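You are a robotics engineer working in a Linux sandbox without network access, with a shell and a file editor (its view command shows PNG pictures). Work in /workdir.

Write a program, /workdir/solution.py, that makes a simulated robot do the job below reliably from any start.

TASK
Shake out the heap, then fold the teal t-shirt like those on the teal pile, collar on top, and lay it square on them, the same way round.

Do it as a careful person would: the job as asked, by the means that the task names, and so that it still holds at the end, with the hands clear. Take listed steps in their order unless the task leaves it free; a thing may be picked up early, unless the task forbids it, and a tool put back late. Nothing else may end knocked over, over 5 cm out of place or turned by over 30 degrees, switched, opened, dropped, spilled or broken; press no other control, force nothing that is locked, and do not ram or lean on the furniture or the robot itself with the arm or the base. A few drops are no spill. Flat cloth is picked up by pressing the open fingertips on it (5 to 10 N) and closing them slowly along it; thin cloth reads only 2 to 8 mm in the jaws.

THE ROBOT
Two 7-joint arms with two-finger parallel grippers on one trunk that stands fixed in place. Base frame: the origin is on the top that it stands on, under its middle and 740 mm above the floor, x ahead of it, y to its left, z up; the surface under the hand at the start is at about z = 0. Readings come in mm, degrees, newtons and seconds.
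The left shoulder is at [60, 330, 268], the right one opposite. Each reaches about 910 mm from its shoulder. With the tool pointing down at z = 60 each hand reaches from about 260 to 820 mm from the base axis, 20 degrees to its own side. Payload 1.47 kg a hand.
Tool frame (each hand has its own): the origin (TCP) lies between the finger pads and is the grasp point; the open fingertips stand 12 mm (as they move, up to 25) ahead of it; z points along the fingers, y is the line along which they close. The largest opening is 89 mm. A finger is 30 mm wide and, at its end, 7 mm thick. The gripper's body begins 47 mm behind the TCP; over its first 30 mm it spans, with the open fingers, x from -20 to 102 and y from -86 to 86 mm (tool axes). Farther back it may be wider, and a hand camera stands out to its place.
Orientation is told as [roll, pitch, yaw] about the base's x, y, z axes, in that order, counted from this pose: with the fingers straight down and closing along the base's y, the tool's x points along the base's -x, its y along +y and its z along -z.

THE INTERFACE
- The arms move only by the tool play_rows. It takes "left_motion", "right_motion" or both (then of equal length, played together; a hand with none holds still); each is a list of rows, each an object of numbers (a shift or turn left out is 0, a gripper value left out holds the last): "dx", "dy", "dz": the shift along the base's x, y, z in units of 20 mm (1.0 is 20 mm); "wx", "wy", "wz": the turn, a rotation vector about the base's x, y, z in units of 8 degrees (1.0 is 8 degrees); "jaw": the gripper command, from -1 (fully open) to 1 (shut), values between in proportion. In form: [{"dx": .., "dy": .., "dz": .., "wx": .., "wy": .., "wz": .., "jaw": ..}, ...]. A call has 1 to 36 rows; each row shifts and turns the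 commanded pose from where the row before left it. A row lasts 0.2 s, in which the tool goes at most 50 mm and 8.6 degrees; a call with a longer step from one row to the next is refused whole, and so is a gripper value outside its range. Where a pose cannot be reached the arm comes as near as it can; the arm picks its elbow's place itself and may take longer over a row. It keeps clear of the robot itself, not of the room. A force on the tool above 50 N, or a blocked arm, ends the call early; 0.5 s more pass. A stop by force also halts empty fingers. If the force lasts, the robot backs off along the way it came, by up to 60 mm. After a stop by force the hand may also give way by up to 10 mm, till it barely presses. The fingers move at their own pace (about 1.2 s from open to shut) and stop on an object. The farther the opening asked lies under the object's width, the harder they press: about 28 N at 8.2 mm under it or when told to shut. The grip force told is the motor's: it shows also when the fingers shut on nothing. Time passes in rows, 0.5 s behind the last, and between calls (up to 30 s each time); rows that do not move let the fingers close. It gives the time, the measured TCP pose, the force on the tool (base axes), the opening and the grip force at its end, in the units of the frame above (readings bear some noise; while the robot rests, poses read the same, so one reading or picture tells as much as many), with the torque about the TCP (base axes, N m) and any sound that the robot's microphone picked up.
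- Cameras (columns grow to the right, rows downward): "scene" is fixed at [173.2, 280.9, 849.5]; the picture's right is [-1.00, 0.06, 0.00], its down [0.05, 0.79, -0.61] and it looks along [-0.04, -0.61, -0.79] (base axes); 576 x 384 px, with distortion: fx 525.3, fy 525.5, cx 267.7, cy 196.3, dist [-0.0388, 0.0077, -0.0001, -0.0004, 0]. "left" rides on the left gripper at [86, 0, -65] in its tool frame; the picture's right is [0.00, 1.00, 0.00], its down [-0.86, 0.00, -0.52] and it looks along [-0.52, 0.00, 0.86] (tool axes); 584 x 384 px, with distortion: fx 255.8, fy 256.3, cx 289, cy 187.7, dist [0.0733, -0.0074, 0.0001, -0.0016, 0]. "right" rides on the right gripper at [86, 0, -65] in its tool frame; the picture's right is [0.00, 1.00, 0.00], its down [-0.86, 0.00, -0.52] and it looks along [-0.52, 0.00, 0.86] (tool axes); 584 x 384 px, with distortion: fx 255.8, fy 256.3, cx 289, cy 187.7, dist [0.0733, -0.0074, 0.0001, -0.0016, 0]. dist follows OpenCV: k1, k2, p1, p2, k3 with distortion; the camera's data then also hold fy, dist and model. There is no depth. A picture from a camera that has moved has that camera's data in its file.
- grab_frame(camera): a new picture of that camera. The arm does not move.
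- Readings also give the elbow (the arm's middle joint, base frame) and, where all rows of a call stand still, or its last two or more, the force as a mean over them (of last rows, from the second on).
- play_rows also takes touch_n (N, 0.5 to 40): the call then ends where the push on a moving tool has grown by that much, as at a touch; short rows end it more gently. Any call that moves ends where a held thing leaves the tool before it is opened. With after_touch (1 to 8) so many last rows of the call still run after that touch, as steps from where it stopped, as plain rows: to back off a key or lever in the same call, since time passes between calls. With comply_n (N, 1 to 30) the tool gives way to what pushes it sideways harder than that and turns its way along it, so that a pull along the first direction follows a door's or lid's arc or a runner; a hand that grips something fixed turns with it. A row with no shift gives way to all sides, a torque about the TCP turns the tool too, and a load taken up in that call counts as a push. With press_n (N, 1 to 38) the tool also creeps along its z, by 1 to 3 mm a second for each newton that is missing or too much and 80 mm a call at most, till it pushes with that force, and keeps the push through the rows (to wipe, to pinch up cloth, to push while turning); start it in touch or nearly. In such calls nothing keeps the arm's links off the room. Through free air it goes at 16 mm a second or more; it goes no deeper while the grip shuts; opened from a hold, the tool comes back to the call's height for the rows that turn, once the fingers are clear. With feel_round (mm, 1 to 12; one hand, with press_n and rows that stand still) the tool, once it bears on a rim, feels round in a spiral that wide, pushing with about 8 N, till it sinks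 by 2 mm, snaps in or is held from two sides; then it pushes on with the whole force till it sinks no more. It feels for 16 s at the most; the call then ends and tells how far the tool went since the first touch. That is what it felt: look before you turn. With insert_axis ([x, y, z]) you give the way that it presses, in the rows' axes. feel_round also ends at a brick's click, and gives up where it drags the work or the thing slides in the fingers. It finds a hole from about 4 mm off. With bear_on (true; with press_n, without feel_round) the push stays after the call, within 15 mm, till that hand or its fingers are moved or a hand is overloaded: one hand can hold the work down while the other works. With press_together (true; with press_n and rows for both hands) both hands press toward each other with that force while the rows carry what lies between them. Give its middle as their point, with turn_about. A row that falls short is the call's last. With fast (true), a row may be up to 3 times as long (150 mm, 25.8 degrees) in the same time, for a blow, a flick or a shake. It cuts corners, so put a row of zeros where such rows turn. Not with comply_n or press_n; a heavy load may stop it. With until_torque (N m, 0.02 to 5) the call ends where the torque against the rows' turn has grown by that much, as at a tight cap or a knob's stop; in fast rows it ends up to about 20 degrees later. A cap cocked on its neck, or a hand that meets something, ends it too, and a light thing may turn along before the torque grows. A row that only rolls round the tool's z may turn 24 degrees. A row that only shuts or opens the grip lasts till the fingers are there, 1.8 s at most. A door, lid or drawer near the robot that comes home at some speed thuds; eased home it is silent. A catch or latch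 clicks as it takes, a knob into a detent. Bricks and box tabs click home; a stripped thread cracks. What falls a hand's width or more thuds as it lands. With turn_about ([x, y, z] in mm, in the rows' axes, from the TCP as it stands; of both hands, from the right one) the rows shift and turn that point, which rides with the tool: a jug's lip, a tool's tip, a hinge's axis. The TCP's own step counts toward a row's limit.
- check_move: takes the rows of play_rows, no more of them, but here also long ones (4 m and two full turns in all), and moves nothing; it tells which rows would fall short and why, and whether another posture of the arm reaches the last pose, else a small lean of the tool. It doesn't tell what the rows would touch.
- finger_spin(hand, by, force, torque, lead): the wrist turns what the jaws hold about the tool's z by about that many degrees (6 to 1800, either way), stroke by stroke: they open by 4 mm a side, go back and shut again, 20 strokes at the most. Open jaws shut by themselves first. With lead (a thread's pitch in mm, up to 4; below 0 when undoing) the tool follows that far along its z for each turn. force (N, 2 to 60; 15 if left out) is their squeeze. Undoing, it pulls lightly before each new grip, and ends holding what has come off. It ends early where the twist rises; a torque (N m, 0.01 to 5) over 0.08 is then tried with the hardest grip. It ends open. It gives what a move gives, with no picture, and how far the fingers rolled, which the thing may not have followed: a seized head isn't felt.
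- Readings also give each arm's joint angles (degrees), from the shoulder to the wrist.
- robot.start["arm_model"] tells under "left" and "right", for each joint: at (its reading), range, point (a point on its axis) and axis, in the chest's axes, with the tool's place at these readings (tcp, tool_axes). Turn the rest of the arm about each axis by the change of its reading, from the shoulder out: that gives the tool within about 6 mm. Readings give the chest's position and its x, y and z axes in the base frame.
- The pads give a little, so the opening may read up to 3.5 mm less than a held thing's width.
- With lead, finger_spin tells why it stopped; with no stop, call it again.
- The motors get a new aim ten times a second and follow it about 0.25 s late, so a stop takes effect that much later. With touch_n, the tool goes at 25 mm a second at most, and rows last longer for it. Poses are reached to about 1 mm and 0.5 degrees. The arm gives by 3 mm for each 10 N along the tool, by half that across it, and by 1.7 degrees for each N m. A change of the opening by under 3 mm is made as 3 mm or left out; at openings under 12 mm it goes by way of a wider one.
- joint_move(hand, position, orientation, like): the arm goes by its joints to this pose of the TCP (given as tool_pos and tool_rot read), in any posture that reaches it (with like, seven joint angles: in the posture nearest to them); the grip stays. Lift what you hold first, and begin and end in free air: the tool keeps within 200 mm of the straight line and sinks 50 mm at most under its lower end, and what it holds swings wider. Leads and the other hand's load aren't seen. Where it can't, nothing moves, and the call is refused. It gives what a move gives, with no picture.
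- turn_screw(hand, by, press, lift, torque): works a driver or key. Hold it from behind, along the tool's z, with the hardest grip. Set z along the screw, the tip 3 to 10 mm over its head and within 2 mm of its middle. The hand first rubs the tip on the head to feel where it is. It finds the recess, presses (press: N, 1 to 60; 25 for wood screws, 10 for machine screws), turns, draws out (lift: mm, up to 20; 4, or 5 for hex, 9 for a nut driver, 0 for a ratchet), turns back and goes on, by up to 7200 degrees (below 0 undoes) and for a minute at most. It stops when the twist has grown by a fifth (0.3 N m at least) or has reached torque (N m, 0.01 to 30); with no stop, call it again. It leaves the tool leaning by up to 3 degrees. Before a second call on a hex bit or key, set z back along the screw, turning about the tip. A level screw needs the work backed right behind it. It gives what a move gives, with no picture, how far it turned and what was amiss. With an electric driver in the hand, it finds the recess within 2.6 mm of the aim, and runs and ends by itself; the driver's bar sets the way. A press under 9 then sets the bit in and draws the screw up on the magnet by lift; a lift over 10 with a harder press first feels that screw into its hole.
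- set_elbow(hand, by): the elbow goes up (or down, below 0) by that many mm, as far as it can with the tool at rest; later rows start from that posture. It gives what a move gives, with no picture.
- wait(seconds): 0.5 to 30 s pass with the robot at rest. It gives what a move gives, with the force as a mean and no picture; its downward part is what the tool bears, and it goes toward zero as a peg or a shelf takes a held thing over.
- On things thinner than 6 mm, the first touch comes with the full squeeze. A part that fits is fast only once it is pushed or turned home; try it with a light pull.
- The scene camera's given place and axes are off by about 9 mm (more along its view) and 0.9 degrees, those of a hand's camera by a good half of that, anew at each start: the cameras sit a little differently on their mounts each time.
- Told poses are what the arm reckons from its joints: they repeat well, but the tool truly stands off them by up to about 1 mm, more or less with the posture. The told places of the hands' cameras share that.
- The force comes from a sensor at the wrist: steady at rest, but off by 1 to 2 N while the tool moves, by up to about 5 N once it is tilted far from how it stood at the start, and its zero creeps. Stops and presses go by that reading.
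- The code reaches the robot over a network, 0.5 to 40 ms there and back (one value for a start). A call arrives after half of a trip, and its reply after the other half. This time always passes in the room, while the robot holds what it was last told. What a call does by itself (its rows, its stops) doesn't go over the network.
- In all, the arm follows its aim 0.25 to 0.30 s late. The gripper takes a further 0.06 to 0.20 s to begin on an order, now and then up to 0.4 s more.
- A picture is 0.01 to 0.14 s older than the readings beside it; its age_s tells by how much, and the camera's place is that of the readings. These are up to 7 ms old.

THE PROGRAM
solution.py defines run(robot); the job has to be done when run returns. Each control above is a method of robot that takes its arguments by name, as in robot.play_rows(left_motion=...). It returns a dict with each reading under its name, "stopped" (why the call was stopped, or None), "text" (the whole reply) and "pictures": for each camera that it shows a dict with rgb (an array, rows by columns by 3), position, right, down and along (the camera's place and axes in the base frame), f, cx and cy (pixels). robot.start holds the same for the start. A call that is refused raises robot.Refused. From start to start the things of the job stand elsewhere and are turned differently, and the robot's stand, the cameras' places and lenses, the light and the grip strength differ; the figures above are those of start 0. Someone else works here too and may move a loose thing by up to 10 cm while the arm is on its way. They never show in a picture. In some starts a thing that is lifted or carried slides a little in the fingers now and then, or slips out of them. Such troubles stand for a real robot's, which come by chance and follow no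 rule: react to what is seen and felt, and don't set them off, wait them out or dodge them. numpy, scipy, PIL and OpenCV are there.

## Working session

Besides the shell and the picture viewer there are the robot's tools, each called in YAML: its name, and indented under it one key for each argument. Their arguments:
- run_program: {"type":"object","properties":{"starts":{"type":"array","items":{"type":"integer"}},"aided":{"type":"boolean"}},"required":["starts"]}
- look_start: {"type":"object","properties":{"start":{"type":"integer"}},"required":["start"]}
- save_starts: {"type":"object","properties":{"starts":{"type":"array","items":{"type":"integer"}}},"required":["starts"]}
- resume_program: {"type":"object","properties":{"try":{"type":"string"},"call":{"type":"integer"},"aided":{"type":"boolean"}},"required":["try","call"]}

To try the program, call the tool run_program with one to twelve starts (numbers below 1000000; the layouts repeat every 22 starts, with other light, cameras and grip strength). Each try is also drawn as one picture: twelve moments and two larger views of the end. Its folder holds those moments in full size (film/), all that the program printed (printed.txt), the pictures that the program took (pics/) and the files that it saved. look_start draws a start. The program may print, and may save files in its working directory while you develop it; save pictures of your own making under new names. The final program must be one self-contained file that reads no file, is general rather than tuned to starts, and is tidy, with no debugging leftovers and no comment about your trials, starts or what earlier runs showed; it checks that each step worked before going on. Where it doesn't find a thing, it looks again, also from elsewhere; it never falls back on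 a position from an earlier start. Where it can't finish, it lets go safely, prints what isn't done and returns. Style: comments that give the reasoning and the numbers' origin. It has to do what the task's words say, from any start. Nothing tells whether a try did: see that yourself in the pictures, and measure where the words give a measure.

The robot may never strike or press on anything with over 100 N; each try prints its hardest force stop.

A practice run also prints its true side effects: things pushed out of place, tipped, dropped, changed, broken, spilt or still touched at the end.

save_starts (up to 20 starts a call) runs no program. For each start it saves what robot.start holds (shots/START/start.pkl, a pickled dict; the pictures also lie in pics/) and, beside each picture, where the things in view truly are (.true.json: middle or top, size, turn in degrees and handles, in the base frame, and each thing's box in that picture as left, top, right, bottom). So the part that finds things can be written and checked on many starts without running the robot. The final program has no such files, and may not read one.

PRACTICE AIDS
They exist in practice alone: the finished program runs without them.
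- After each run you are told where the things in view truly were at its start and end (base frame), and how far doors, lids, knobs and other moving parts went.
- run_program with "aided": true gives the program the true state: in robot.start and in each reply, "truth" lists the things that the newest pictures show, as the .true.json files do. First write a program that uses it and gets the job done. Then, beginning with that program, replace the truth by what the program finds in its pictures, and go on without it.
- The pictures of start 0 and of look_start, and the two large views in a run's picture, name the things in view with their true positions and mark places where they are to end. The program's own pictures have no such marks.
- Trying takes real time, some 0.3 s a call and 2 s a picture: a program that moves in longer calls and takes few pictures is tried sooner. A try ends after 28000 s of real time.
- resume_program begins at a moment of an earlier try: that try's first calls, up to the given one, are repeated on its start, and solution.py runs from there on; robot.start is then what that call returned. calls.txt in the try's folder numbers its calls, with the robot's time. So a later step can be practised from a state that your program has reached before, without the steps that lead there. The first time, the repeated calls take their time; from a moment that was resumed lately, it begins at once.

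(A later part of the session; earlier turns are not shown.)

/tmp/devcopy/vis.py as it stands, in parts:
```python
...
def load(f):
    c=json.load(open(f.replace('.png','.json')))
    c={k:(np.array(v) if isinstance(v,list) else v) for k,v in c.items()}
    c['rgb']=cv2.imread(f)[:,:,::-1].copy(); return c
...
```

```bash
cd /workdir/dev; sed -n 320,608p e_job.py
```

```text
        cloth = places(sight.mask)
        yoke = cloth[cloth[:, 0] > cloth[:, 0].max() - 120]
        y = (yoke[:, 1].mean() + self.arms.pose["right"].p[1]) / 2 - 30
        column = cloth[np.abs(cloth[:, 1] - y) < 6, 0]
        if not len(column) or not self.take_pair([Grip(sight.drawn_in(np.array([column.max() - 22, y]), 17), 90, 40)]):
            return False
        note("hold", "shoulder")
        self.face_up = sight.printed > 800
        self.hang()
        self.lay_lengthwise([SHOULDER_HOLD, HEM_HOLD])
        return True

    def take_strip(self, sight):
        """Takes a strip that isn't neat by its far fold and lays it open again."""
        strip = Folded(sight.mask, sight.gear, 90)
        corners = [strip.point(*(strip.size / 2 - [32, 20]) * [SIDE[h], -1]) for h in HANDS]
        if abs(strip.size[0] - STRIP[0]) > 60 or not self.take_pair([Grip(sight.drawn_in(xy, 17), 0, 20) for xy in corners], HANDS):
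            return False
        note("hold", "strip")
        self.face_up = sight.printed > 800
        self.hang()
        self.lay_lengthwise(FOLD_HOLDS - [15, 0])
        return True

    def take_corners(self, sight):
        """Takes the shirt by corners of its outline, whichever part of it they may be."""
        arms, corners, was_laid = self.arms, sight.corners(), self.laid is not None
        middle = places(sight.mask).mean(0)

        def ranked(reach):
            return sorted(corners, key=lambda c: -reach(c[0]) - 70 * min(c[2], 1.2))

        self.guesses += 1
        tangled = was_laid and sight.area < 66000
        if self.held and self.guesses <= 4 and not tangled:
            keeper = self.held[0]
            best = ranked(lambda xy: xy[0] if was_laid else norm(xy - arms.pose[keeper].p[:2]))
            note("corners", [(np.round(c[0]).tolist(), round(c[2], 2)) for c in best])
            for corner in best[:2]:
                if self.take_pair([corner_grip(corner)]):
                    self.hang()
                    fresh = OTHER[keeper]
                    self.lay_and_keep(fresh if was_laid or arms.gap(fresh) < max(5.2, arms.gap(keeper) - 1) else keeper)
                    return
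        if self.held:
            self.put_down()
        best = ranked(lambda xy: xy[0])
        if self.guesses <= 4 and not tangled:
            partners = [c for c in best[1:] if c[2] > 0.55 and norm(c[0] - best[0][0]) > (260 if was_laid else 380)]
            for partner in partners[:2]:
                hands = self.take_pair([corner_grip(best[0]), corner_grip(partner)])
                if hands:
                    self.hang()
                    self.lay_and_keep(hands[0])
                    return
        for corner in (best if was_laid else ranked(lambda xy: norm(xy - middle)))[:6]:
            for hand in HANDS if corner[0][1] > -220 else HANDS[::-1]:
                grips = {hand: corner_grip(corner)}
                self.withdraw({OTHER[hand]: aside(OTHER[hand])})
                poses = self.plan_pinch(grips, {hand: 90 * SIDE[hand]}, lambda p: {hand: self.trail_path(hand, p[hand])[:2]})
                if poses:
                    self.pinch(poses, {hand: grips[hand].opening})
                    return self.trail(lift=True)
        raise Trouble("no corner of the shirt is in reach")

    def open_out(self, sight):
        laid, was_strip, self.sides_folded = self.laid, self.sides_folded, False
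        lie = self.matcher.fit(sight, *laid.ends, laid.expected) if laid else None
        if laid and laid.expected and lie.match < 0.93:
            unbiased = self.matcher.fit(sight, *laid.ends)
            lie = unbiased if unbiased.match > max(lie.match + 0.012, 0.85) else lie
        note("lie", sight, lie)
        if was_strip and self.take_strip(sight):
            return
        if laid and self.held == ["right"] and laid.span < 330 and sight.area > 85000 and self.flips < 3 and self.take_shoulder(sight):
            return
        if lie and lie.match > (0.7 if laid.expected else 0.76) and self.flips < 9:
            self.judge_face(sight, lie)
            if self.take_side(sight, lie) or (laid.span > 340 and lie.offset > 30 and self.take_hem(sight, lie)):
                return
        self.take_corners(sight)

    # ---- folding
    def fold_sides(self):
        end, paths = self.strip_x() + STRIP[1] / 2 - 7, {}
        for hand, wide in zip(HANDS, STRIP[1] - np.array([7, -1])):
            marks = ((end - 18, 450), (end - 18, 385), (end - wide, wide + 31), (end - wide + 50, wide - 24), (end - 23, 62, -20), (end, 38, -25))
            paths[hand] = [self.abreast(*mark, centre=STRIP_Y)[hand] for mark in marks]
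        self.arms.go(paths, step=26)
        self.check_grips()
        self.let_go(HANDS, 30)
        self.laid, self.sides_folded, self.guesses, self.flips = None, True, 0, 0

    def neat_strip(self, sight):
        """The sight as a strip of the right size with the print in its place, or None."""
        strip = Folded(sight.mask, sight.gear, 90)
        if not self.sides_folded or strip.gear is None:
            return None
        faults = np.abs(np.r_[(strip.size - STRIP) / (14, 15), strip.sticks_out / 17, (1 - strip.filled) / 0.026, (strip.gear - STRIP_GEAR) / 28])
        if faults[0] < 6:
            note("block", strip, np.round(faults * 100).astype(int))
        return strip if faults.max() < 1 + max(0, self.rounds - 25) / 50 else None

    def half_fold_paths(self, strip, ahead, half, tilts, leans):
        """Each hand's pinch on the strip's middle and its way from there across the pile."""
        marks = ((strip, ahead, 33, 0), (strip, ahead, 45, 0), (strip, ahead - 60, 95, 0), (self.pile, 170, 102, 0),
                 (self.pile, 60, 102, 0.4), (self.pile, -20, 102, 0.7), (self.pile, -94, 97, 1))
        paths = {h: [] for h in HANDS}
        for (hand, tilt, lean), (block, a, z, part) in itertools.product(zip(HANDS, tilts, leans), marks):
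            lean = -SIDE[hand] * block.frame @ [part * lean, tilt]
            xy = block.point(a, SIDE[hand] * half) - 18 * np.radians(lean)
            paths[hand].append(Pose(at(xy, z), block.heading - 90 + 180 * SIDE[hand], lean))
        return paths

    def fold_onto_pile(self, strip):
        arms, ahead, half = self.arms, strip.gear[0] - (HALF_V - GEAR_V), max(strip.size[1] / 2 - 22, 72)
        self.withdraw({h: ready(h) for h in HANDS})
        for leans, tilts in itertools.product(((20, 8), (26, 12), (26, 24)), ((6, 6), (0, 12))):
            paths = self.half_fold_paths(strip, ahead, half, tilts, leans)
            if arms.can({h: approach(path[0]) + path[1:] for h, path in paths.items()}):
                break
        else:
            raise Trouble("the arms can't make the half fold")
        note("hold", "half", leans, tilts)
        self.pinch({h: path.pop(0) for h, path in paths.items()}, dict.fromkeys(HANDS, 50))
        self.pile_covered = True
        if not arms.move(paths, step=20):
            arms.go({h: [pose.but(lean=pose.lean - [0, 10 * SIDE[h]]) for pose in (arms.pose[h], paths[h][-1])] for h in HANDS}, step=20)
        self.check_grips()
        self.let_go(HANDS, 30)
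        raised = {h: arms.pose[h].back(35) for h in HANDS}
        arms.move({"left": [raised["left"], raised["left"].but(by=[0, 220, 30])], "right": [raised["right"], raised["right"].back(50)]})
        self.withdraw({"left": aside("left"), "right": ready("right")})

    # ---- laying it on the pile
    def leave_pile(self, pose):
        if not any(self.arms.move({"right": [pose, pose.but(z=220)]}) for _ in range(3)):
            raise Trouble("the right hand can't leave the pile")

    def drag_pile(self, stops):
        """Drags the pile through these places with the open fingertips pressed on it."""
        arms = self.arms
        path = [Pose(at(block.point(35, -35), PILE_TOP + 14), block.heading - 180) for block in [self.pile] + stops]
        arms.travel("right", path[0].back(200))
        arms.go({"right": path[0]}, {"right": OPEN})
        arms.play({"right": [{}] * 8}, press_n=11)
        arms.go({"right": [pose.but(z=arms.pose["right"].p[2]) for pose in path[1:]]}, step=10)
        self.pile = stops[-1]
        self.leave_pile(path[-1].back(30))

    def push_pile(self, push):
        """Pushes a face of the pile's bottom shirt with the fingertips; says whether the arm could."""
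        arms = self.arms
        piles, tcps, normals = pushed(self.pile.numbers()[None], push[None], np.linspace(0, 1, 5))
        yaws = normals - 360 * np.round(arms.wound("right", Pose(at(tcps[0], 0), normals[0])) / 360)
        stroke = [Pose(at(tcp, 32), yaw, -12 * way(yaw)) for tcp, yaw in zip(tcps, yaws)]
        before, after = (pose.but(by=at(30 * way(pose.yaw), 0)) for pose in (stroke[0], stroke[-1]))
        if not (arms.swing("right", before.but(z=220)) and arms.can({"right": [before] + stroke + [after, after.but(z=220)]})):
            return False
        note("push", self.pile, push)
        if arms.move({"right": before}, {"right": 30}):
            arms.move({"right": stroke + [after]}, step=12)
            self.pile = Block(piles[-1, :2], piles[-1, 2], PILE_SIZE)
        self.leave_pile(arms.pose["right"])
        return True

    def strip_x(self):
        home = self.pile_home
        return min(max(home.middle[0] + PUSH_RADIUS * (1 - way(home.heading)[1]), 292), self.far - 165)

    def way_home(self, stage):
        """The pile's way from the stage: a right turn round the column, and from its end on to the pile's own place."""
        home, run = self.pile_home, max(self.pile_home.heading, 0)
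        hub = home.middle + TURN_RADIUS * way(home.heading + 90)
        shift = (stage.middle[0] - TURN_RADIUS - hub[0]) * way(run) / way(run)[0]
        shift[1] = min(shift[1], stage.middle[1] - hub[1])
        last = run if shift[0] > 25 else home.heading
        return [Block(hub + shift - TURN_RADIUS * way(h + 90), h, PILE_SIZE) for h in np.linspace(90, last, 7)]

    def fetch_pile(self, strip):
        self.withdraw({"left": aside("left")})
        self.find_pile()
        self.pile_home, self.pile_away = self.pile, True
        stage = Block(strip.point(-(strip.size[0] + PILE_SIZE[0]) / 2 - 16, 0), strip.heading, PILE_SIZE)
        for _ in range(4):
            self.drag_pile((self.way_home(stage)[::-1] if self.pile.heading < 60 else []) + [stage])
            self.find_pile()
            if np.all(np.abs(stage.local(self.pile.middle)) < [12, 6]) and abs(self.pile.heading - stage.heading) < 4:
                return
        raise Trouble("the pile doesn't come to lie in line with the shirt")

    def stack(self):
        """The outline that the shirt and the pile under it share, and how far it reaches over the pile's."""
        plan = self.pile_view().plan(PILE_TOP + 8)
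        found = [m for m in patches(shirts(plan), 20000) if norm(places(m).mean(0) - self.pile.middle) < 120]
        if not found:
            raise Trouble("the pile isn't seen")
        stack = Folded(found[0], places(yellow(plan) & found[0]), self.pile.heading)
        note("stack", stack, self.pile, self.pile.outside(outline(found[0])).max())
        return stack, self.pile.outside(outline(found[0])).max()

    def at_home(self):
        return norm(self.pile.middle - self.pile_home.middle) < 38 and abs(self.pile.heading - self.pile_home.heading) < 23

    def push_home(self):
        """Pushes the pile, with the shirt on it, back to where it lay."""
        for _ in range(14):
            pushes = first_pushes(self.pile.numbers(), self.pile_home.numbers(), self.arms.foot["right"], self.far)
            if not any(self.push_pile(push) for push in pushes[:12]):
                break
            stack, _ = self.stack()
            self.pile = Block(stack.middle, stack.heading, PILE_SIZE)
        note("home", self.pile, self.pile_home)
        if not self.at_home():
            raise Trouble("the pile isn't back in its place")

    def start_over(self):
        """Takes the shirt off the pile, if it lies there, and drags the pile back."""
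        arms = self.arms
        self.withdraw({"left": aside("left"), "right": ready("right")})
        if self.pile_covered:
            grips = {"right": Grip(self.pile.point(60, 0), self.pile.heading, 40, level=PILE_TOP + 35)}
            away = [Pose([300, y, z], -90, (0, lean)) for y, z, lean in ((-230, 480, 10), (140, 480, 30), (140, 160, 10))]
            poses = self.plan_pinch(grips, {"right": -140}, lambda p: {"right": [p["right"].but(z=300)] + away})
            if not poses:
                raise Trouble("the shirt on the pile is out of reach")
            arms.go({"right": approach(poses["right"])}, {"right": grips["right"].opening})
            arms.play({"right": [{}] * 22 + [{"jaw": 1}, {}]}, press_n=5)
            arms.go({"right": [poses["right"].but(z=300)] + away})
            self.let_go(["right"], OPEN)
            self.withdraw({"right": ready("right")})
        self.find_pile()
        for _ in range(3):
            self.drag_pile((self.way_home(self.pile) if self.pile.heading > 60 else []) + [self.pile_home])
            self.find_pile()
            if self.at_home():
                self.pile_away = self.pile_covered = False
                return
        raise Trouble("the pile isn't back in its place")

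    def deliver(self, strip):
        """Folds the strip in half onto the pile and pushes the two to the pile's place."""
        self.sides_folded = False
        self.fetch_pile(strip)
        self.fold_onto_pile(strip)
        stack, overhang = self.stack()
        note("scene", self.robot)
        if overhang > 24 or not neat_stack(stack):
            raise Trouble("the shirt doesn't lie square on the pile")
        self.push_home()
        if not neat_stack(self.stack()[0]):
            raise Trouble("the shirt has slid on the pile")

    def work(self):
        for self.rounds in range(ROUNDS):
            try:
                if self.pile_away:
                    self.start_over()
                sight = self.look_down()
                if sight is None:
                    raise Trouble("the shirt isn't seen")
                strip = self.neat_strip(sight)
                if strip:
                    note("lie", sight, None)
                    return self.deliver(strip)
                self.open_out(sight)
            except Trouble as why:
                note("trouble", why)
                self.put_down()
        raise Trouble("the shirt didn't come to lie folded on the pile")


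def run(robot):
    job = Job(robot)
    note("job", job)
    try:
        job.survey()
        job.find_pile()
        job.pile_home = job.pile
        job.clear_towel()
        job.work()
    except Trouble as why:
        print("Not done:", why)
        job.put_down()
        note("lie", job.look_down(), None)
    try:
        job.return_towel()
    except Trouble as why:
        print("Not done:", why)
```

```bash
cd /workdir/dev; python top.py 046:27,29,42,65,67,30,31,54,34,39,62,41:-3 -c 4; grep "leant on" ../runs/046*/log.txt | head; python t_neck.py 046
```

```text
046_start27 19 strip [461. 203.] neck [240.  22.] top 31.0 | seen 470. 190. 0.99 87.7  0.5
        stack [217. 185.] neck [122.  -8.] top 74.0 on pile [-2.  6.] 3.8 neck on pile [120.   6.] {}
        home  [230. 186.] neck [122.   1.] top 74.0 on pile [-4.  6.] -1.9 neck on pile [118.   4.] {}
046_start29 21 strip [453. 202.] neck [227.   6.] top 40.0 | seen 462. 197. 0.98 96.7 -9.5
        stack [211. 202.] neck [98. 37.] top 96.0 on pile [-5.  1.] -4.7 neck on pile [96. 30.] {}
        home  [212. 219.] neck [99. 37.] top 96.0 on pile [-5.  2.] -5.3 neck on pile [97. 30.] {}
046_start30 16 strip [496. 192.] neck [236.  37.] top 26.0 | seen 470. 202. 0.99 87.6 -6.8
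        stack [224. 205.] neck [111.   9.] top 81.0 on pile [-1. -2.] -0.7 neck on pile [110.   6.] {}
        home  [224. 206.] neck [111.  10.] top 80.0 on pile [-4. -2.] -2.2 neck on pile [107.   4.] {}
046_start31 18 strip [468. 189.] neck [218.  35.] top 47.0 | seen 458. 188. 0.98 93.9  1.5
        stack [219. 202.] neck [101.   3.] top 86.0 on pile [-6.  7.] -1.6 neck on pile [95.  7.] {}
        home  [220. 215.] neck [100.   2.] top 85.0 on pile [-6.  8.] -2.8 neck on pile [94.  5.] {}
046_start31 38 strip [447. 197.] neck [227.  18.] top 42.0 | seen 455. 194. 0.99 88.  -0.4Traceback (most recent call last):
  File "/workdir/dev/t_neck.py", line 18, in <module>
    want=False; pl=sorted([q for q in T if q['name'].startswith('folded')],key=lambda q:-q['centre'][2])[0]
                   ~~~~~~~~~~~~~~~~~~~~~~~~~~~~~~~~~~~~~~~~~~~~~~~~~~~~~~~~~~~~~~~~~~~~~~~~~~~~~~~~~~~~~^^^
IndexError: list index out of range
```

View /workdir/pics/a.png

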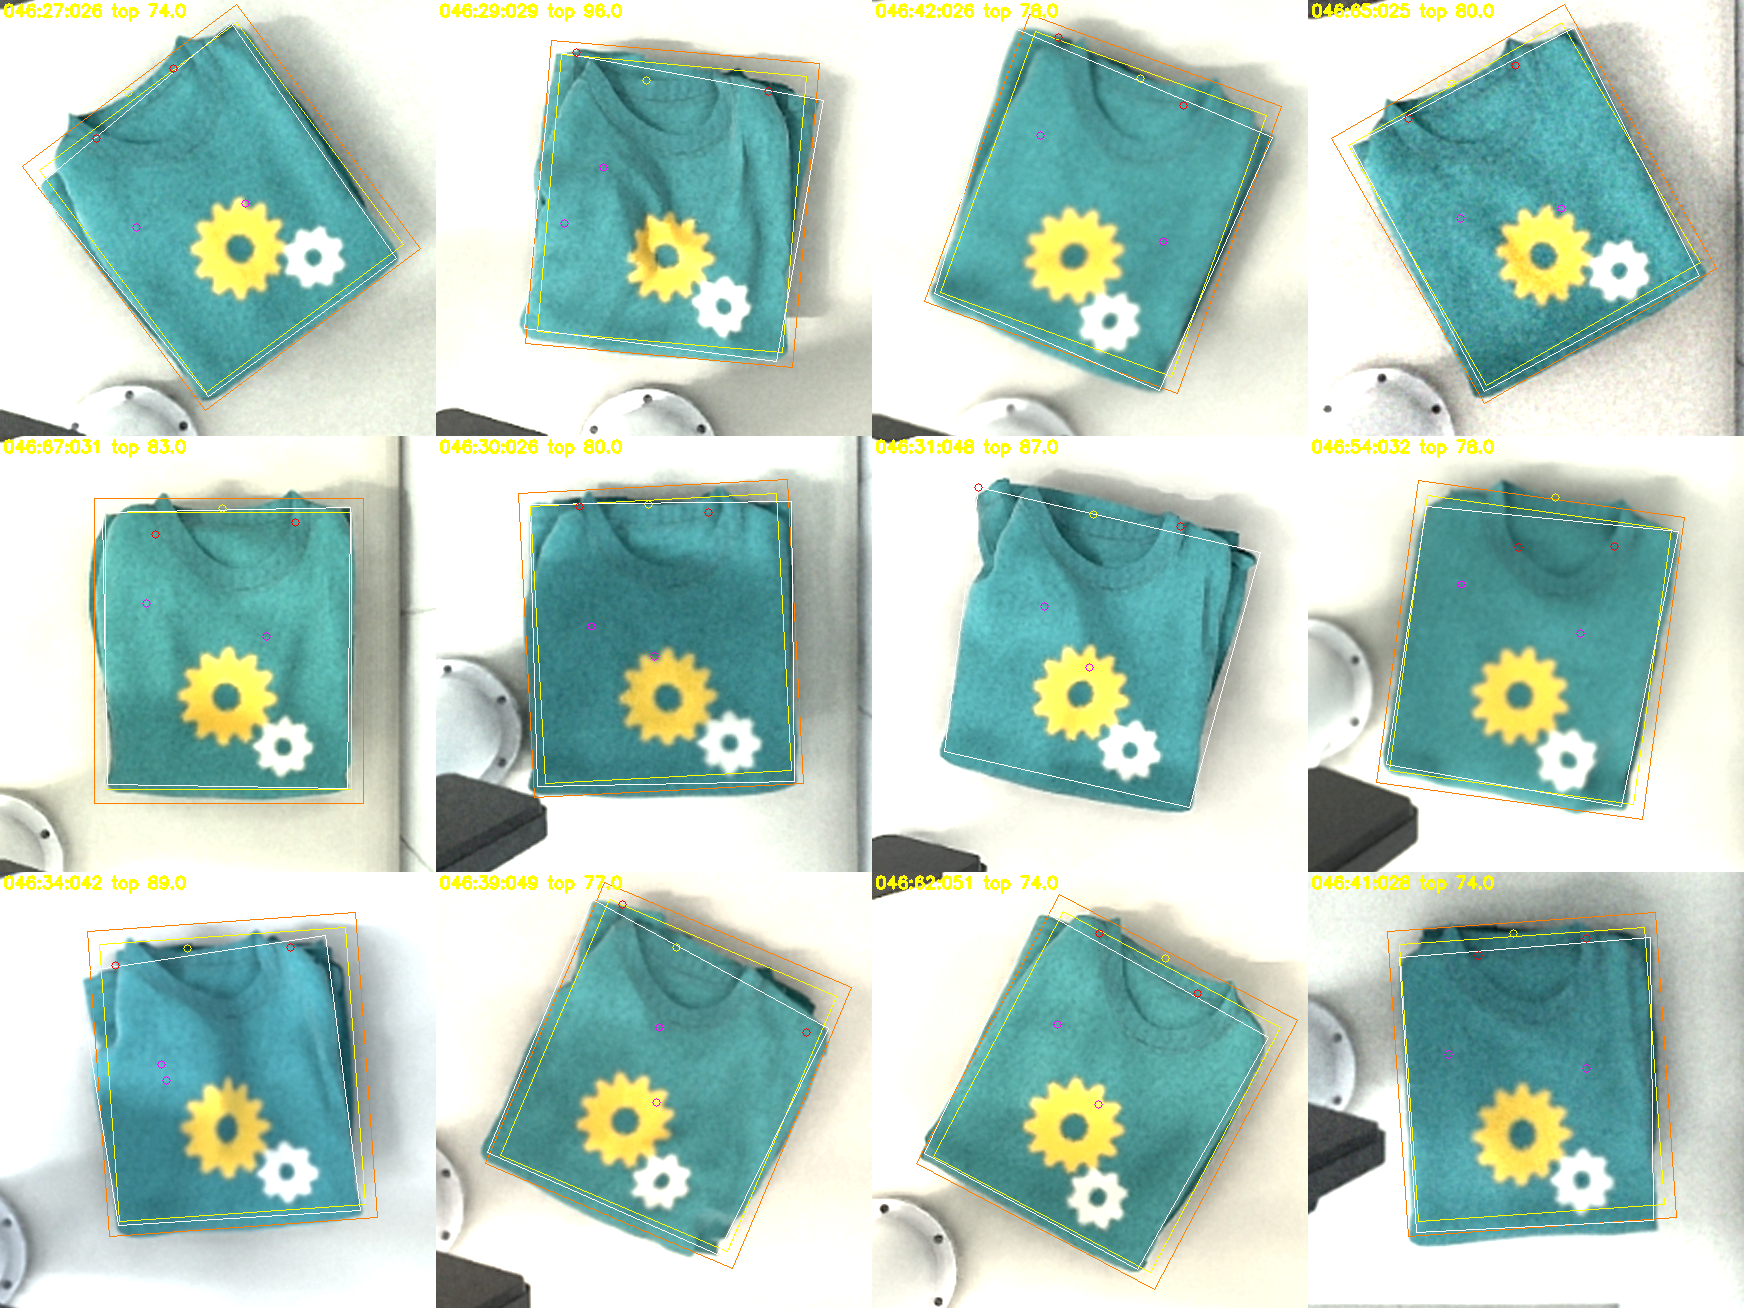

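```bash
cd /workdir/dev; cat t_neck.py; cat top.py; ls ../runs/046_start39; grep -n "!!" ../runs/046_start39/log.txt | grep -i "force" | cut -c1-400 | head
```

```text
import sys,glob,re,pickle,numpy as np
from e_job import *
np.set_printoptions(suppress=True,precision=0,legacy='1.25')
def box(t,toward):
    c=np.array(t['corners'])[:,:2]; e=[c[1]-c[0],c[2]-c[1]]; i=int(abs(unit(e[1])@toward)>abs(unit(e[0])@toward))
    a=unit(e[i])*np.sign(e[i]@toward); return Block(c.mean(0),heading(a),[norm(e[i]),norm(e[1-i])])
for run in sys.argv[1].split(','):
  for d in sorted(glob.glob(f'/workdir/runs/{run}_start*'),key=lambda d:int(d.split('start')[1])):
    segs=re.split(r'\nlook ',open(d+'/log.txt').read())[1:]; want=False
    for i,seg in enumerate(segs):
        n=int(seg.split()[0]); T=pickle.load(open(f'{d}/v{n:03d}.pkl','rb'))[1]
        if not T: continue
        t=[q for q in T if q['name']=='teal t-shirt']
        m=re.search(r'# block <\[ *([-\d.]+) +([-\d.]+)\] (\S+) \[(.*?)\]> fill (\S+) out (\S+) gear \[(.*?)\]',seg)
        if m:
            b=box(t[0],way(90)); print(d.split('/')[-1],n,'strip',b.size,'neck',b.local(np.array(t[0]['neck'][:2])),'top',t[0]['top_z'],'| seen',m.group(4),m.group(5),m.group(7)); want=True
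        if '# stack' in seg and want or '# home' in seg:
            want=False; pl=sorted([q for q in T if q['name'].startswith('folded')],key=lambda q:-q['centre'][2])[0]
            P=Block(pl['centre'][:2],pl['yaw']+90,[222,197]); b=box(t[0],way(P.heading))
            print('       ','home ' if '# home' in seg else 'stack',b.size,'neck',b.local(np.array(t[0]['neck'][:2])),'top',t[0]['top_z'],'on pile',P.local(b.middle),round(wrap(b.heading-P.heading),1),'neck on pile',P.local(np.array(t[0]['neck'][:2])),{k:v for k,v in t[0].items() if k in('size',)})
"""top.py run:start:v ... : close view of the packet on the pile with the pile's true box (215x244) and visible box"""
import sys,glob,pickle,cv2,numpy as np
sys.path.insert(0,'/workdir/dev')
import vis
from c_shape import *
args=sys.argv[1:]; cols=4
if '-c' in args: i=args.index('-c'); cols=int(args[i+1]); del args[i:i+2]
ims=[];lab=[];s=0.8
for a in args:
    r,sts,vs=a.split(':')
    for st in sts.split(','):
      for v in vs.split(','):
        fs=sorted(glob.glob(f'/workdir/runs/{r}_start{st}/v*.pkl')); v=int(v)
        f=fs[v] if v<0 else f'/workdir/runs/{r}_start{st}/v{v:03d}.pkl'
        c,t,m=pickle.load(open(f,'rb')); V=View(c,m); c=dict(c,position=V.at,right=V.axes[0],down=V.axes[1],along=V.axes[2])
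        sh=[q for q in t or [] if q['name']=='teal t-shirt']; pl=sorted([q for q in t or [] if q['name'].startswith('folded')],key=lambda q:-q['centre'][2])
        mid=sh[0]['centre'] if sh else [300,-200,55]
        X=(mid[0]-175,mid[0]+175); Y=(mid[1]-175,mid[1]+175)
        im=vis.ortho(c,mid[2],X,Y,s,False); im=np.clip(255*(im/max(60,np.percentile(im,85)*.9))**.9,0,255).astype(np.uint8)
        P=lambda p:(int((Y[1]-p[1])/s),int((X[1]-p[0])/s))
        if pl and pl[0]['centre'][2]>20:
            for size,col in(([222,197],(0,255,255)),([244,215],(0,128,255))):
                cv2.polylines(im,[np.array([P(p) for p in Block(pl[0]['centre'][:2],pl[0]['yaw']+90,size).corners()])],True,col,1)
        for q in sh:
            cv2.polylines(im,[np.array([P(p) for p in q['corners']])],True,(255,255,255),1)
            for k,p in enumerate(q['own_corners']+[q['neck']]): cv2.circle(im,P(p),4,[(0,0,255),(0,0,255),(255,0,255),(255,0,255),(0,255,255)][k],1)
        ims.append(im[:436,:436]); lab.append(f'{r}:{st}:{f[-7:-4]} top {sh[0]["top_z"] if sh else ""}')
vis.sheet(ims,cols,'/workdir/pics/a.png',labels=lab)
calls.txt
film
film.png
l012.pkl
l013.pkl
l014.pkl
l015.pkl
l016.pkl
l017.pkl
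l018.pkl
l019.pkl
l020.pkl
l021.pkl
l022.pkl
l023.pkl
l024.pkl
l025.pkl
l026.pkl
l027.pkl
l028.pkl
l029.pkl
l030.pkl
l031.pkl
l032.pkl
l033.pkl
log.txt
pics
printed.txt
s001.pkl
s002.pkl
s003.pkl
s004.pkl
s005.pkl
s006.pkl
s007.pkl
s008.pkl
s009.pkl
s010.pkl
s011.pkl
s012.pkl
s013.pkl
s014.pkl
s015.pkl
s016.pkl
s017.pkl
s018.pkl
s019.pkl
s020.pkl
s021.pkl
s022.pkl
s023.pkl
s024.pkl
s025.pkl
s026.pkl
s027.pkl
s028.pkl
s029.pkl
s030.pkl
s031.pkl
s032.pkl
s033.pkl
s034.pkl
s035.pkl
s036.pkl
s037.pkl
s038.pkl
s039.pkl
s040.pkl
s041.pkl
s042.pkl
s043.pkl
s044.pkl
s045.pkl
s046.pkl
s047.pkl
s048.pkl
s049.pkl
s050.pkl
s051.pkl
solution.py
v001.pkl
v002.pkl
v003.pkl
v004.pkl
v005.pkl
v006.pkl
v007.pkl
v008.pkl
v009.pkl
v010.pkl
v011.pkl
v012.pkl
v013.pkl
v014.pkl
v015.pkl
v016.pkl
v017.pkl
v018.pkl
v019.pkl
v020.pkl
v021.pkl
v022.pkl
v023.pkl
v024.pkl
v025.pkl
v026.pkl
v027.pkl
v028.pkl
v029.pkl
v030.pkl
v031.pkl
v032.pkl
v033.pkl
v034.pkl
v035.pkl
v036.pkl
v037.pkl
v038.pkl
v039.pkl
v040.pkl
v041.pkl
v042.pkl
v043.pkl
v044.pkl
v045.pkl
v046.pkl
v047.pkl
v048.pkl
v049.pkl
v050.pkl
v051.pkl
360:  !!  ['stopped in row 8 (left hand): the force on the tool passed its limit at 50 N (the readings are from after the stop); the commanded pose is now the measured one']
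```

```bash
cd /workdir/dev; sed -i 's/want=False; pl=sorted(\[q for q in T if q\[.name.\].startswith(.folded.)\],key=lambda q:-q\[.centre.\]\[2\])\[0\]/want=False; pl=sorted([q for q in T if q["name"].startswith("folded")],key=lambda q:-q["centre"][2])\n            if not pl or not t: continue\n            pl=pl[0]/' t_neck.py; python t_neck.py 046; sed -n 335,385p ../runs/046_start39/log.txt | cut -c1-230
```

```text
046_start27 19 strip [461. 203.] neck [240.  22.] top 31.0 | seen 470. 190. 0.99 87.7  0.5
        stack [217. 185.] neck [122.  -8.] top 74.0 on pile [-2.  6.] 3.8 neck on pile [120.   6.] {}
        home  [230. 186.] neck [122.   1.] top 74.0 on pile [-4.  6.] -1.9 neck on pile [118.   4.] {}
046_start29 21 strip [453. 202.] neck [227.   6.] top 40.0 | seen 462. 197. 0.98 96.7 -9.5
        stack [211. 202.] neck [98. 37.] top 96.0 on pile [-5.  1.] -4.7 neck on pile [96. 30.] {}
        home  [212. 219.] neck [99. 37.] top 96.0 on pile [-5.  2.] -5.3 neck on pile [97. 30.] {}
046_start30 16 strip [496. 192.] neck [236.  37.] top 26.0 | seen 470. 202. 0.99 87.6 -6.8
        stack [224. 205.] neck [111.   9.] top 81.0 on pile [-1. -2.] -0.7 neck on pile [110.   6.] {}
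        home  [224. 206.] neck [111.  10.] top 80.0 on pile [-4. -2.] -2.2 neck on pile [107.   4.] {}
046_start31 18 strip [468. 189.] neck [218.  35.] top 47.0 | seen 458. 188. 0.98 93.9  1.5
        stack [219. 202.] neck [101.   3.] top 86.0 on pile [-6.  7.] -1.6 neck on pile [95.  7.] {}
        home  [220. 215.] neck [100.   2.] top 85.0 on pile [-6.  8.] -2.8 neck on pile [94.  5.] {}
046_start31 38 strip [447. 197.] neck [227.  18.] top 42.0 | seen 455. 194. 0.99 88.  -0.4
046_start34 20 strip [449. 211.] neck [227.   5.] top 36.0 | seen 466. 185. 1.00 89.5 15.3
046_start34 31 strip [446. 181.] neck [228.  11.] top 38.0 | seen 462. 188. 0.98 87.7 -1.2
        stack [204. 193.] neck [113.   8.] top 90.0 on pile [-7. 10.] 5.5 neck on pile [105.  28.] {}
        home  [222. 193.] neck [113.  12.] top 89.0 on pile [-9. 10.] 3.3 neck on pile [103.  29.] {}
046_start39 33 strip [472. 194.] neck [226.  51.] top 32.0 | seen 462. 191. 0.97 92.1  7.7
        stack [203. 199.] neck [104.  35.] top 78.0 on pile [-7.  8.] -3.3 neck on pile [100.  36.] {}
        home  [202. 215.] neck [105.  34.] top 77.0 on pile [-10.   7.] -3.2 neck on pile [97. 35.] {}
046_start41 19 strip [460. 199.] neck [247.  11.] top 24.0 | seen 470. 188. 1.00 83.4  6.4
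        stack [219. 189.] neck [123.   6.] top 74.0 on pile [-6.  3.] 0.7 neck on pile [117.  10.] {}
        home  [227. 189.] neck [123.  12.] top 74.0 on pile [-10.   2.] -3.5 neck on pile [114.   7.] {}
046_start42 16 strip [473. 217.] neck [237.  18.] top 25.0 | seen 475. 193. 0.99 85.4  2. 
        stack [219. 196.] neck [111.  -5.] top 79.0 on pile [-7.  3.] 4.9 neck on pile [104.   8.] {}
        home  [221. 226.] neck [113.  10.] top 78.0 on pile [-9.  4.] -4.0 neck on pile [104.   6.] {}
046_start54 21 strip [455. 185.] neck [242.   4.] top 29.0 | seen 463. 191. 0.98 76.1  3.7
        stack [208. 189.] neck [124.  -4.] top 79.0 on pile [1. 1.] 0.4 neck on pile [125.  -2.] {}
        home  [225. 202.] neck [126.   3.] top 78.0 on pile [-2.  1.] -3.6 neck on pile [124.  -3.] {}
046_start62 20 strip [437. 193.] neck [237.   4.] top 35.0 | seen 459. 205. 0.98  84.6 -16.6
        stack [222. 209.] neck [111.  -7.] top 88.0 on pile [10.  6.] -2.6 neck on pile [121.  -6.] {}
046_start62 38 strip [467. 189.] neck [238.  19.] top 28.0 | seen 464. 192. 0.99 86.3  3.3
        stack [216. 191.] neck [119. -12.] top 74.0 on pile [-5. 11.] 4.7 neck on pile [115.   8.] {}
        home  [214. 210.] neck [122.   2.] top 74.0 on pile [-6. 10.] -1.4 neck on pile [117.   9.] {}
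046_start65 16 strip [495. 193.] neck [237.  32.] top 27.0 | seen 474. 196. 0.99 86.8  0.1
        stack [223. 195.] neck [117.   5.] top 80.0 on pile [-3.  1.] -1.5 neck on pile [114.   3.] {}
        home  [222. 196.] neck [117.   9.] top 80.0 on pile [-5.  0.] -3.2 neck on pile [112.   2.] {}
046_start67 19 strip [462. 192.] neck [235.   7.] top 32.0 | seen 457. 189. 1.00 81.7 -1.5
        stack [218. 189.] neck [110.   1.] top 83.0 on pile [1. 2.] 1.6 neck on pile [111.   6.] {}
        home  [225. 192.] neck [112.   4.] top 83.0 on pile [2. 2.] -0.5 neck on pile [114.   5.] {}
     l <[494. 144.  28.] 1 [-0. -0.]> F [-0.7, -1.5, 4.9] gap 4.8 7.9 [37, 21, -14, 128, 9, 32, -163]
     r <[ 500. -149.   27.] -19 [0. 0.]> F [-0.8, 3.2, 4.9] gap 3.8 27.7 [22, 21, 0, 128, 0, 32, -139]
# hold hem
[1797|281.7|c141] play 14 {}
     l <[488. 147. 532.] 90 [11. -0.]> F [-0.1, -4.3, 0.4] gap 4.5 7.7 [35, 1, -10, 67, -5, 102, -66]
     r <[ 489. -147.  530.] -90 [11.  0.]> F [-0.1, 4.5, -0.7] gap 3.8 27.7 [21, 1, 5, 67, -5, 101, -66]
[1803|282.8|c142] play 32 {'touch_n': 1.5}
     l <[488. 148. 532.] 90 [11. -0.]> F [0.0, -4.1, 0.2] gap 4.5 8.0 [35, 1, -10, 67, -5, 102, -66]
     r <[ 488. -147.  530.] -90 [11.  0.]> F [0.2, 4.4, -0.3] gap 3.8 28.2 [21, 1, 5, 68, -4, 101, -66]
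[1808|283.6|c143] play 1 {}
     l <[489. 143. 532.] 90 [11. -0.]> F [0.0, -2.0, 0.5] gap 4.5 7.9 [35, 2, -9, 66, -4, 102, -65]
     r <[ 489. -141.  531.] -90 [11.  0.]> F [0.0, 2.4, -0.3] gap 3.8 27.1 [21, 2, 5, 66, -5, 102, -65]
[1823|285.6|c144] play 7 {'fast': True}
     l <[489. 143. 535.] 90 [12. -0.]> F [0.2, -2.4, 0.0] gap 4.5 7.5 [33, 2, -8, 66, -5, 102, -65]
     r <[ 489. -143.  534.] -90 [12.  0.]> F [-0.2, 2.7, -0.3] gap 3.8 28.1 [20, 2, 6, 66, -5, 102, -65]
# lay 285.8 450.0 90.0 13.97 False
[1856|290.9|c146] play 22 {}
     l <[ 90. 140.  40.] 90 [-2.  8.]> F [-0.4, -2.9, 1.4] gap 4.5 8.0 [61, -29, 27, 176, 21, 40, -23]
     r <[  90. -140.   42.] -90 [-1. -8.]> F [0.3, 2.8, 1.1] gap 3.8 27.7 [55, -32, 36, 176, 29, 42, -28]
[1866|292.5|c147] play 1 {}
     l <[ 90. 143.  39.] 90 [-2.  8.]> F [-0.4, -2.2, 0.8] gap 47.7 0.1 [61, -29, 27, 177, 21, 40, -23]
     r <[  90. -142.   40.] -90 [-1. -8.]> F [0.0, 2.6, 0.8] gap 3.8 28.3 [55, -32, 36, 176, 29, 42, -28]
[1880|295.1|c149] play 14 {}
     l <[182. 148. 217.] 89 [ -2. -12.]> F [0.2, 0.5, -0.2] gap 86.1 0.1 [50, -64, -3, 166, 7, 71, -44]
     r <[  92. -133.   46.] -90 [-1. -6.]> F [-0.2, 0.2, -0.2] gap 3.8 27.5 [55, -32, 36, 176, 29, 42, -28]
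  !!  ['stopped in row 8 (left hand): the force on the tool passed its limit at 50 N (the readings are from after the stop); the commanded pose is now the measured one']
[1894|297.9|c151] play 11 {}
     l <[280. 169. 530.] 90 [ -0. -31.]> F [0.8, 1.2, -0.6] gap 89.0 0.2 [53, -44, -20, 108, 11, 95, -50]
     r <[  92. -133.   46.] -90 [-1. -6.]> F [0.1, 0.3, -0.1] gap 3.8 27.7 [55, -32, 36, 176, 29, 42, -28]
[1902|299.5|c152] swing [  6. -38.  -0. 106.  32. 106. -73.]
     l <[280. 169. 530.] 90 [ -0. -31.]> F [0.7, 1.1, -0.7] gap 89.0 0.1 [8, -38, -1, 106, 32, 106, -73]
     r <[  92. -133.   46.] -90 [-1. -6.]> F [-0.1, 0.2, -0.2] gap 3.8 27.5 [55, -32, 36, 176, 29, 42, -28]
look 20 c153 [[38, -60, 18], [92, -151, 28], [371, -216, 5], [246, 211, 15]] neck [443.0, 32.0, 2.0] 0.63
# lie area 109 print 5672.0 [  67.7  120.2  175.  -140.5   51.7] 0.779 [[173, 428], [-173, 259]]
# pinch {'left': <[ 418. -116.   31.] 0 [0. 0.]>}
[1923|303.7|c155] play 15 {}
     l <[ 418. -117.   31.] 0 [-0.  0.]> F [0.0, 0.3, 0.1] gap 56.0 0.0 [31, 37, 23, 102, -20, 44, -116]
     r <[  92. -133.   46.] -90 [-1. -6.]> F [-0.1, 0.2, -0.4] gap 3.8 27.9 [55, -32, 36, 176, 29, 42, -28]
[1960|309.9|c156] play 4 {'press_n': 5}
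     l <[ 419. -117.   27.] 0 [0. 0.]> F [-0.6, 1.0, 5.0] gap 4.8 7.8 [31, 38, 22, 103, -20, 44, -115]
     r <[  92. -133.   46.] -90 [-1. -6.]> F [0.0, 0.2, -0.2] gap 3.8 28.0 [55, -32, 36, 176, 29, 42, -28]
# hold shoulder
[1985|313.8|c157] play 17 {}
     l <[491. 166. 531.] 90 [12. -0.]> F [-0.1, 0.2, 0.1] gap 4.5 7.2 [9, -1, 14, 69, -4, 100, -68]
     r <[ 493. -155.  538.] -90 [12.  1.]> F [0.2, 0.4, -0.4] gap 3.8 27.6 [32, 1, -8, 66, -3, 101, -68]
[1996|316.0|c158] play 29 {'touch_n': 1.5}
     l <[491. 198. 532.] 90 [12. -0.]> F [0.1, -0.3, 0.2] gap 4.5 7.4 [7, -3, 11, 72, -3, 100, -73]
     r <[ 493. -186.  539.] -90 [12.  1.]> F [0.1, 0.9, -0.1] gap 3.8 27.9 [30, -2, -10, 69, -3, 100, -71]
[2003|317.6|c159] play 1 {}
     l <[491. 191. 532.] 90 [12. -0.]> F [0.3, -0.2, 0.4] gap 4.5 8.0 [8, -3, 12, 72, -3, 100, -72]
     r <[ 493. -180.  540.] -90 [12.  1.]> F [0.2, 0.3, -0.4] gap 3.8 28.0 [30, -1, -9, 68, -3, 101, -70]
```

```bash
cd /workdir/dev; grep -h "# trouble" ../runs/046*/log.txt | sort | uniq -c; grep -c "" ../runs/046*/printed.txt; python story.py 046 29,31 -s 2.6 -c 6
```

```text
      1 # trouble the pile isn't back in its place
      1 # trouble the shirt doesn't lie square on the pile
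../runs/046_start27/printed.txt:0
../runs/046_start29/printed.txt:0
../runs/046_start30/printed.txt:0
../runs/046_start31/printed.txt:0
../runs/046_start34/printed.txt:0
../runs/046_start39/printed.txt:0
../runs/046_start41/printed.txt:0
../runs/046_start42/printed.txt:0
../runs/046_start54/printed.txt:0
../runs/046_start62/printed.txt:0
../runs/046_start65/printed.txt:0
../runs/046_start67/printed.txt:0
```

View /workdir/pics/a.png

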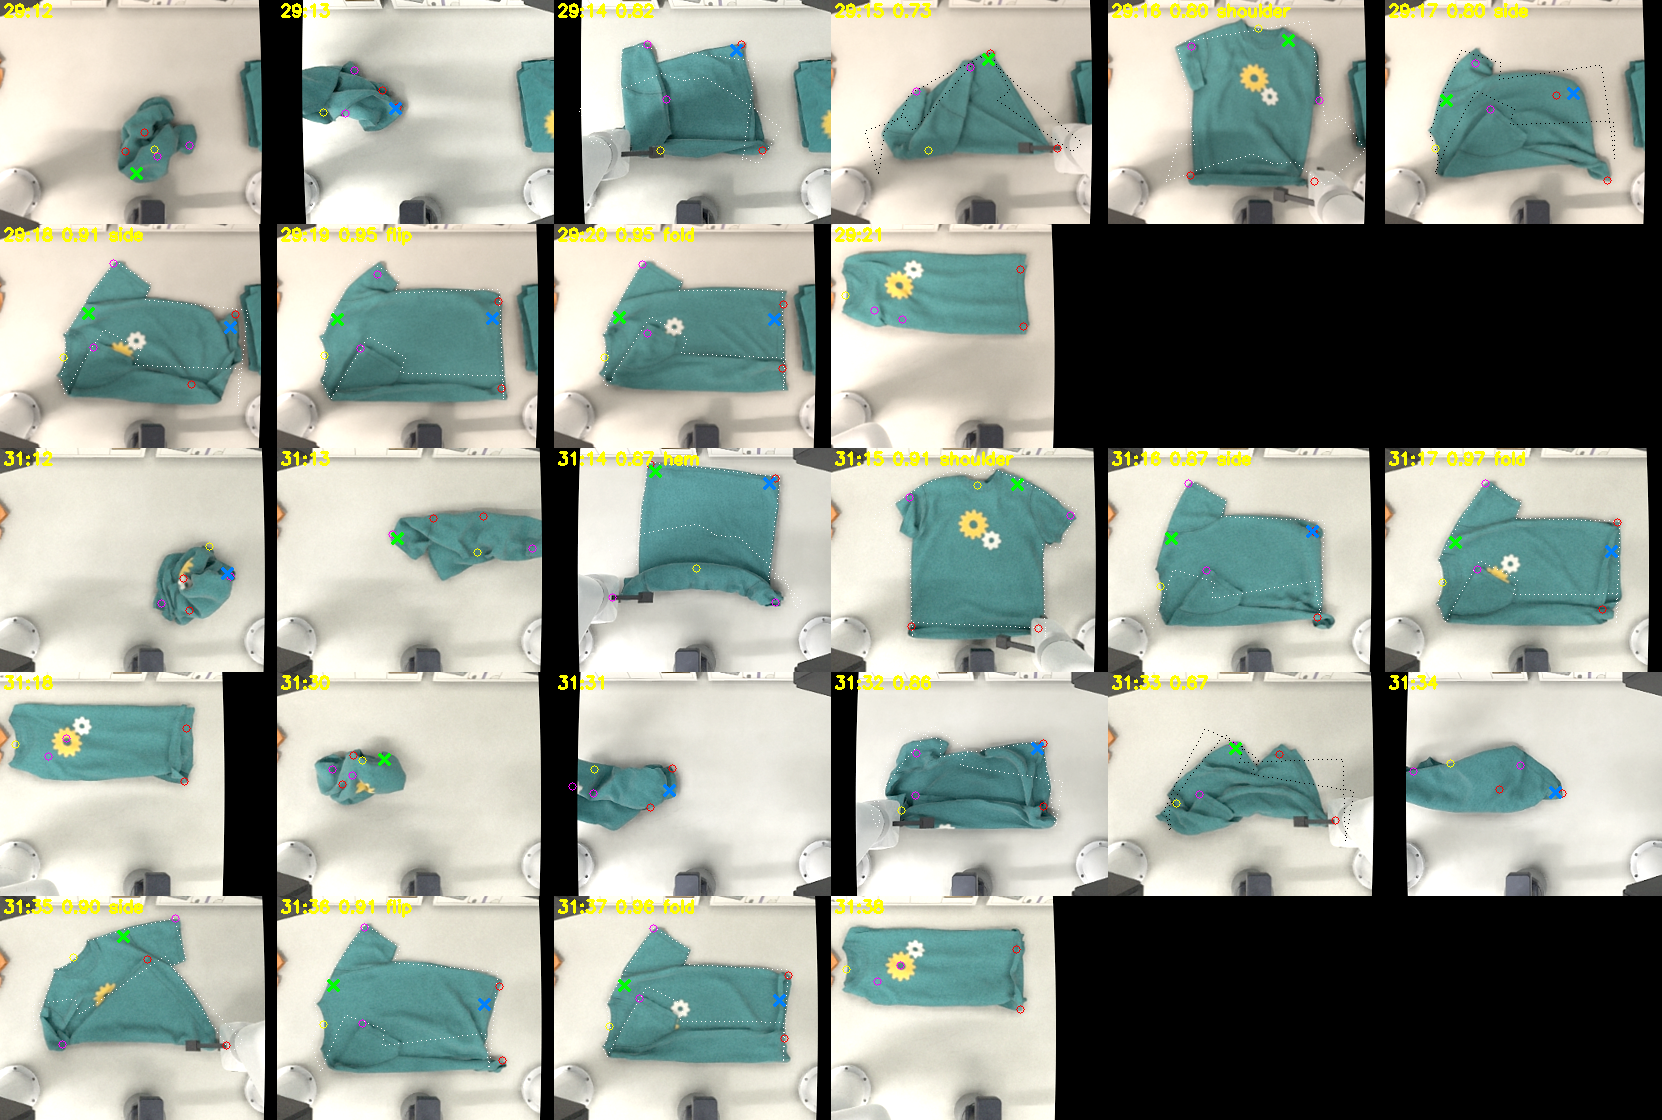

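```bash
cd /workdir; python - <<'E'
import json,glob,pickle
for s in (0,1,2,3,7):
    f=sorted(glob.glob(f'shots/{s}/pics/*scene*.true.json'))[0]
    T=json.load(open(f))
    T=T if isinstance(T,list) else T.get('things',T)
    for t in T:
        if 'shirt' in t['name']: print(s,json.dumps(t)[:700])
T=pickle.load(open('runs/046_start67/v031.pkl','rb'))[1]
for t in T: print(t)
E
ls /workdir /workdir/start0 /workdir/start0/pics; ls /workdir/*.md /workdir/dev/*.md 2>/dev/null
```

```text
0 {"name": "teal t-shirt", "centre": [170.0, -102.0, 35.0], "corners": [[55.0, -73.0, 3.0], [221.0, -188.0, 61.0], [266.0, -105.0, 33.0], [151.0, 21.0, 5.0]], "top_z": 103.0, "own_corners": [[195.0, -163.0, 1.0], [147.0, -112.0, 1.0], [180.0, 5.0, 1.0], [209.0, -78.0, 1.0]], "lies_open": 0.17, "neck": [191.0, -87.0, 77.0], "box": [203, 269, 332, 403]}
0 {"name": "folded teal t-shirt", "centre": [84.0, -526.0, 31.0], "size": [215.0, 244.0, 21.0], "yaw": -84.0, "tilt": 0, "foot_top_z": [21.0, 41.0], "box": [235, 107, 351, 180]}
0 {"name": "folded teal t-shirt", "centre": [96.0, -517.0, 10.0], "size": [215.0, 244.0, 21.0], "yaw": -86.0, "tilt": 0, "foot_top_z": [-2.0, 22.0], "box": [234, 126, 346, 188]}
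1 {"name": "teal t-shirt", "centre": [170.0, -102.0, 35.0], "corners": [[55.0, -73.0, 3.0], [221.0, -188.0, 61.0], [266.0, -105.0, 33.0], [151.0, 21.0, 5.0]], "top_z": 103.0, "own_corners": [[194.0, -163.0, 1.0], [147.0, -112.0, 1.0], [180.0, 5.0, 1.0], [209.0, -78.0, 1.0]], "lies_open": 0.17, "neck": [191.0, -87.0, 77.0], "box": [151, 258, 290, 381]}
1 {"name": "folded teal t-shirt", "centre": [247.0, -537.0, 31.0], "size": [215.0, 244.0, 21.0], "yaw": -95.0, "tilt": 0, "foot_top_z": [21.0, 41.0], "box": [-8, 166, 124, 253]}
1 {"name": "folded teal t-shirt", "centre": [256.0, -538.0, 10.0], "size": [215.0, 244.0, 21.0], "yaw": -97.0, "tilt": 0, "foot_top_z": [-2.0, 22.0], "box": [-7, 212, 127, 264]}
2 {"name": "teal t-shirt", "centre": [120.0, -152.0, 35.0], "corners": [[5.0, -123.0, 3.0], [171.0, -238.0, 61.0], [216.0, -155.0, 33.0], [101.0, -29.0, 5.0]], "top_z": 103.0, "own_corners": [[145.0, -213.0, 1.0], [97.0, -162.0, 1.0], [130.0, -45.0, 1.0], [159.0, -128.0, 1.0]], "lies_open": 0.17, "neck": [141.0, -137.0, 77.0], "box": [128, 251, 267, 371]}
2 {"name": "folded teal t-shirt", "centre": [90.0, -528.0, 31.0], "size": [215.0, 244.0, 21.0], "yaw": -88.0, "tilt": 0, "foot_top_z": [21.0, 41.0], "box": [93, 171, 166, 232]}
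2 {"name": "folded teal t-shirt", "centre": [99.0, -522.0, 10.0], "size": [215.0, 244.0, 21.0], "yaw": -90.0, "tilt": 0, "foot_top_z": [-2.0, 22.0], "box": [93, 202, 167, 243]}
3 {"name": "teal t-shirt", "centre": [210.0, -227.0, 36.0], "corners": [[103.0, -202.0, 12.0], [220.0, -341.0, 5.0], [308.0, -257.0, 2.0], [147.0, -126.0, 10.0]], "top_z": 132.0, "own_corners": [[137.0, -223.0, 3.0], [222.0, -206.0, 20.0], [226.0, -328.0, 1.0], [156.0, -150.0, 1.0]], "lies_open": 0.17, "neck": [303.0, -275.0, 3.0], "box": [227, 272, 345, 396]}
3 {"name": "folded teal t-shirt", "centre": [172.0, -565.0, 31.0], "size": [215.0, 244.0, 21.0], "yaw": -66.0, "tilt": 0, "foot_top_z": [21.0, 41.0], "box": [32, 384, 142, 405]}
3 {"name": "folded teal t-shirt", "centre": [180.0, -557.0, 10.0], "size": [215.0, 244.0, 21.0], "yaw": -68.0, "tilt": 0, "foot_top_z": [-2.0, 22.0]}
7 {"name": "teal t-shirt", "centre": [192.0, -16.0, 35.0], "corners": [[96.0, -13.0, 33.0], [211.0, -139.0, 5.0], [307.0, -45.0, 3.0], [141.0, 70.0, 61.0]], "top_z": 104.0, "own_corners": [[168.0, 45.0, 1.0], [215.0, -6.0, 1.0], [182.0, -123.0, 1.0], [153.0, -40.0, 1.0]], "lies_open": 0.17, "neck": [171.0, -31.0, 77.0], "box": [163, 269, 277, 367]}
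7 {"name": "folded teal t-shirt", "centre": [284.0, -364.0, 31.0], "size": [215.0, 244.0, 21.0], "yaw": -85.0, "tilt": 0, "foot_top_z": [21.0, 41.0], "box": [180, 148, 301, 217]}
7 {"name": "folded teal t-shirt", "centre": [296.0, -355.0, 10.0], "size": [215.0, 244.0, 21.0], "yaw": -88.0, "tilt": 0, "foot_top_z": [-2.0, 22.0], "box": [178, 193, 296, 227]}
{'name': 'teal t-shirt', 'centre': [247.0, -533.0, 55.0], 'corners': [[143.0, -444.0, 51.0], [140.0, -636.0, 55.0], [365.0, -638.0, 47.0], [361.0, -440.0, 40.0]], 'top_z': 83.0, 'own_corners': [[343.0, -482.0, 60.0], [353.0, -594.0, 48.0], [288.0, -475.0, 66.0], [262.0, -571.0, 53.0]], 'lies_open': 0.26, 'neck': [364.0, -536.0, 47.0]}
{'name': 'folded teal t-shirt', 'centre': [250.0, -541.0, 31.0], 'size': [215.0, 244.0, 21.0], 'yaw': -90.0, 'tilt': 0, 'foot_top_z': [21.0, 41.0]}
{'name': 'folded teal t-shirt', 'centre': [256.0, -538.0, 10.0], 'size': [215.0, 244.0, 21.0], 'yaw': -93.0, 'tilt': 0, 'foot_top_z': [-2.0, 22.0]}
{'name': 'towel', 'centre': [332.0, 449.0, 20.0], 'corners': [[257.0, 395.0, 5.0], [333.0, 347.0, 10.0], [435.0, 501.0, 8.0], [355.0, 572.0, 1.0]], 'top_z': 61.0, 'own_corners': [[256.0, 472.0, 1.0], [319.0, 360.0, 6.0], [283.0, 420.0, 39.0], [355.0, 572.0, 1.0]], 'lies_open': 0.26}
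{'name': 'box leaflet', 'centre': [585.0, 257.0, 133.0], 'size': [420.0, 193.0, 265.0], 'yaw': -90.0, 'tilt': 0, 'foot_top_z': [0.0, 265.0]}
/workdir:
dev
old
pics
runs
shots
solution.py
start0

/workdir/start0:
pics

/workdir/start0/pics:
000_left.json
000_left.png
000_right.json
000_right.png
000_scene.json
000_scene.png
```

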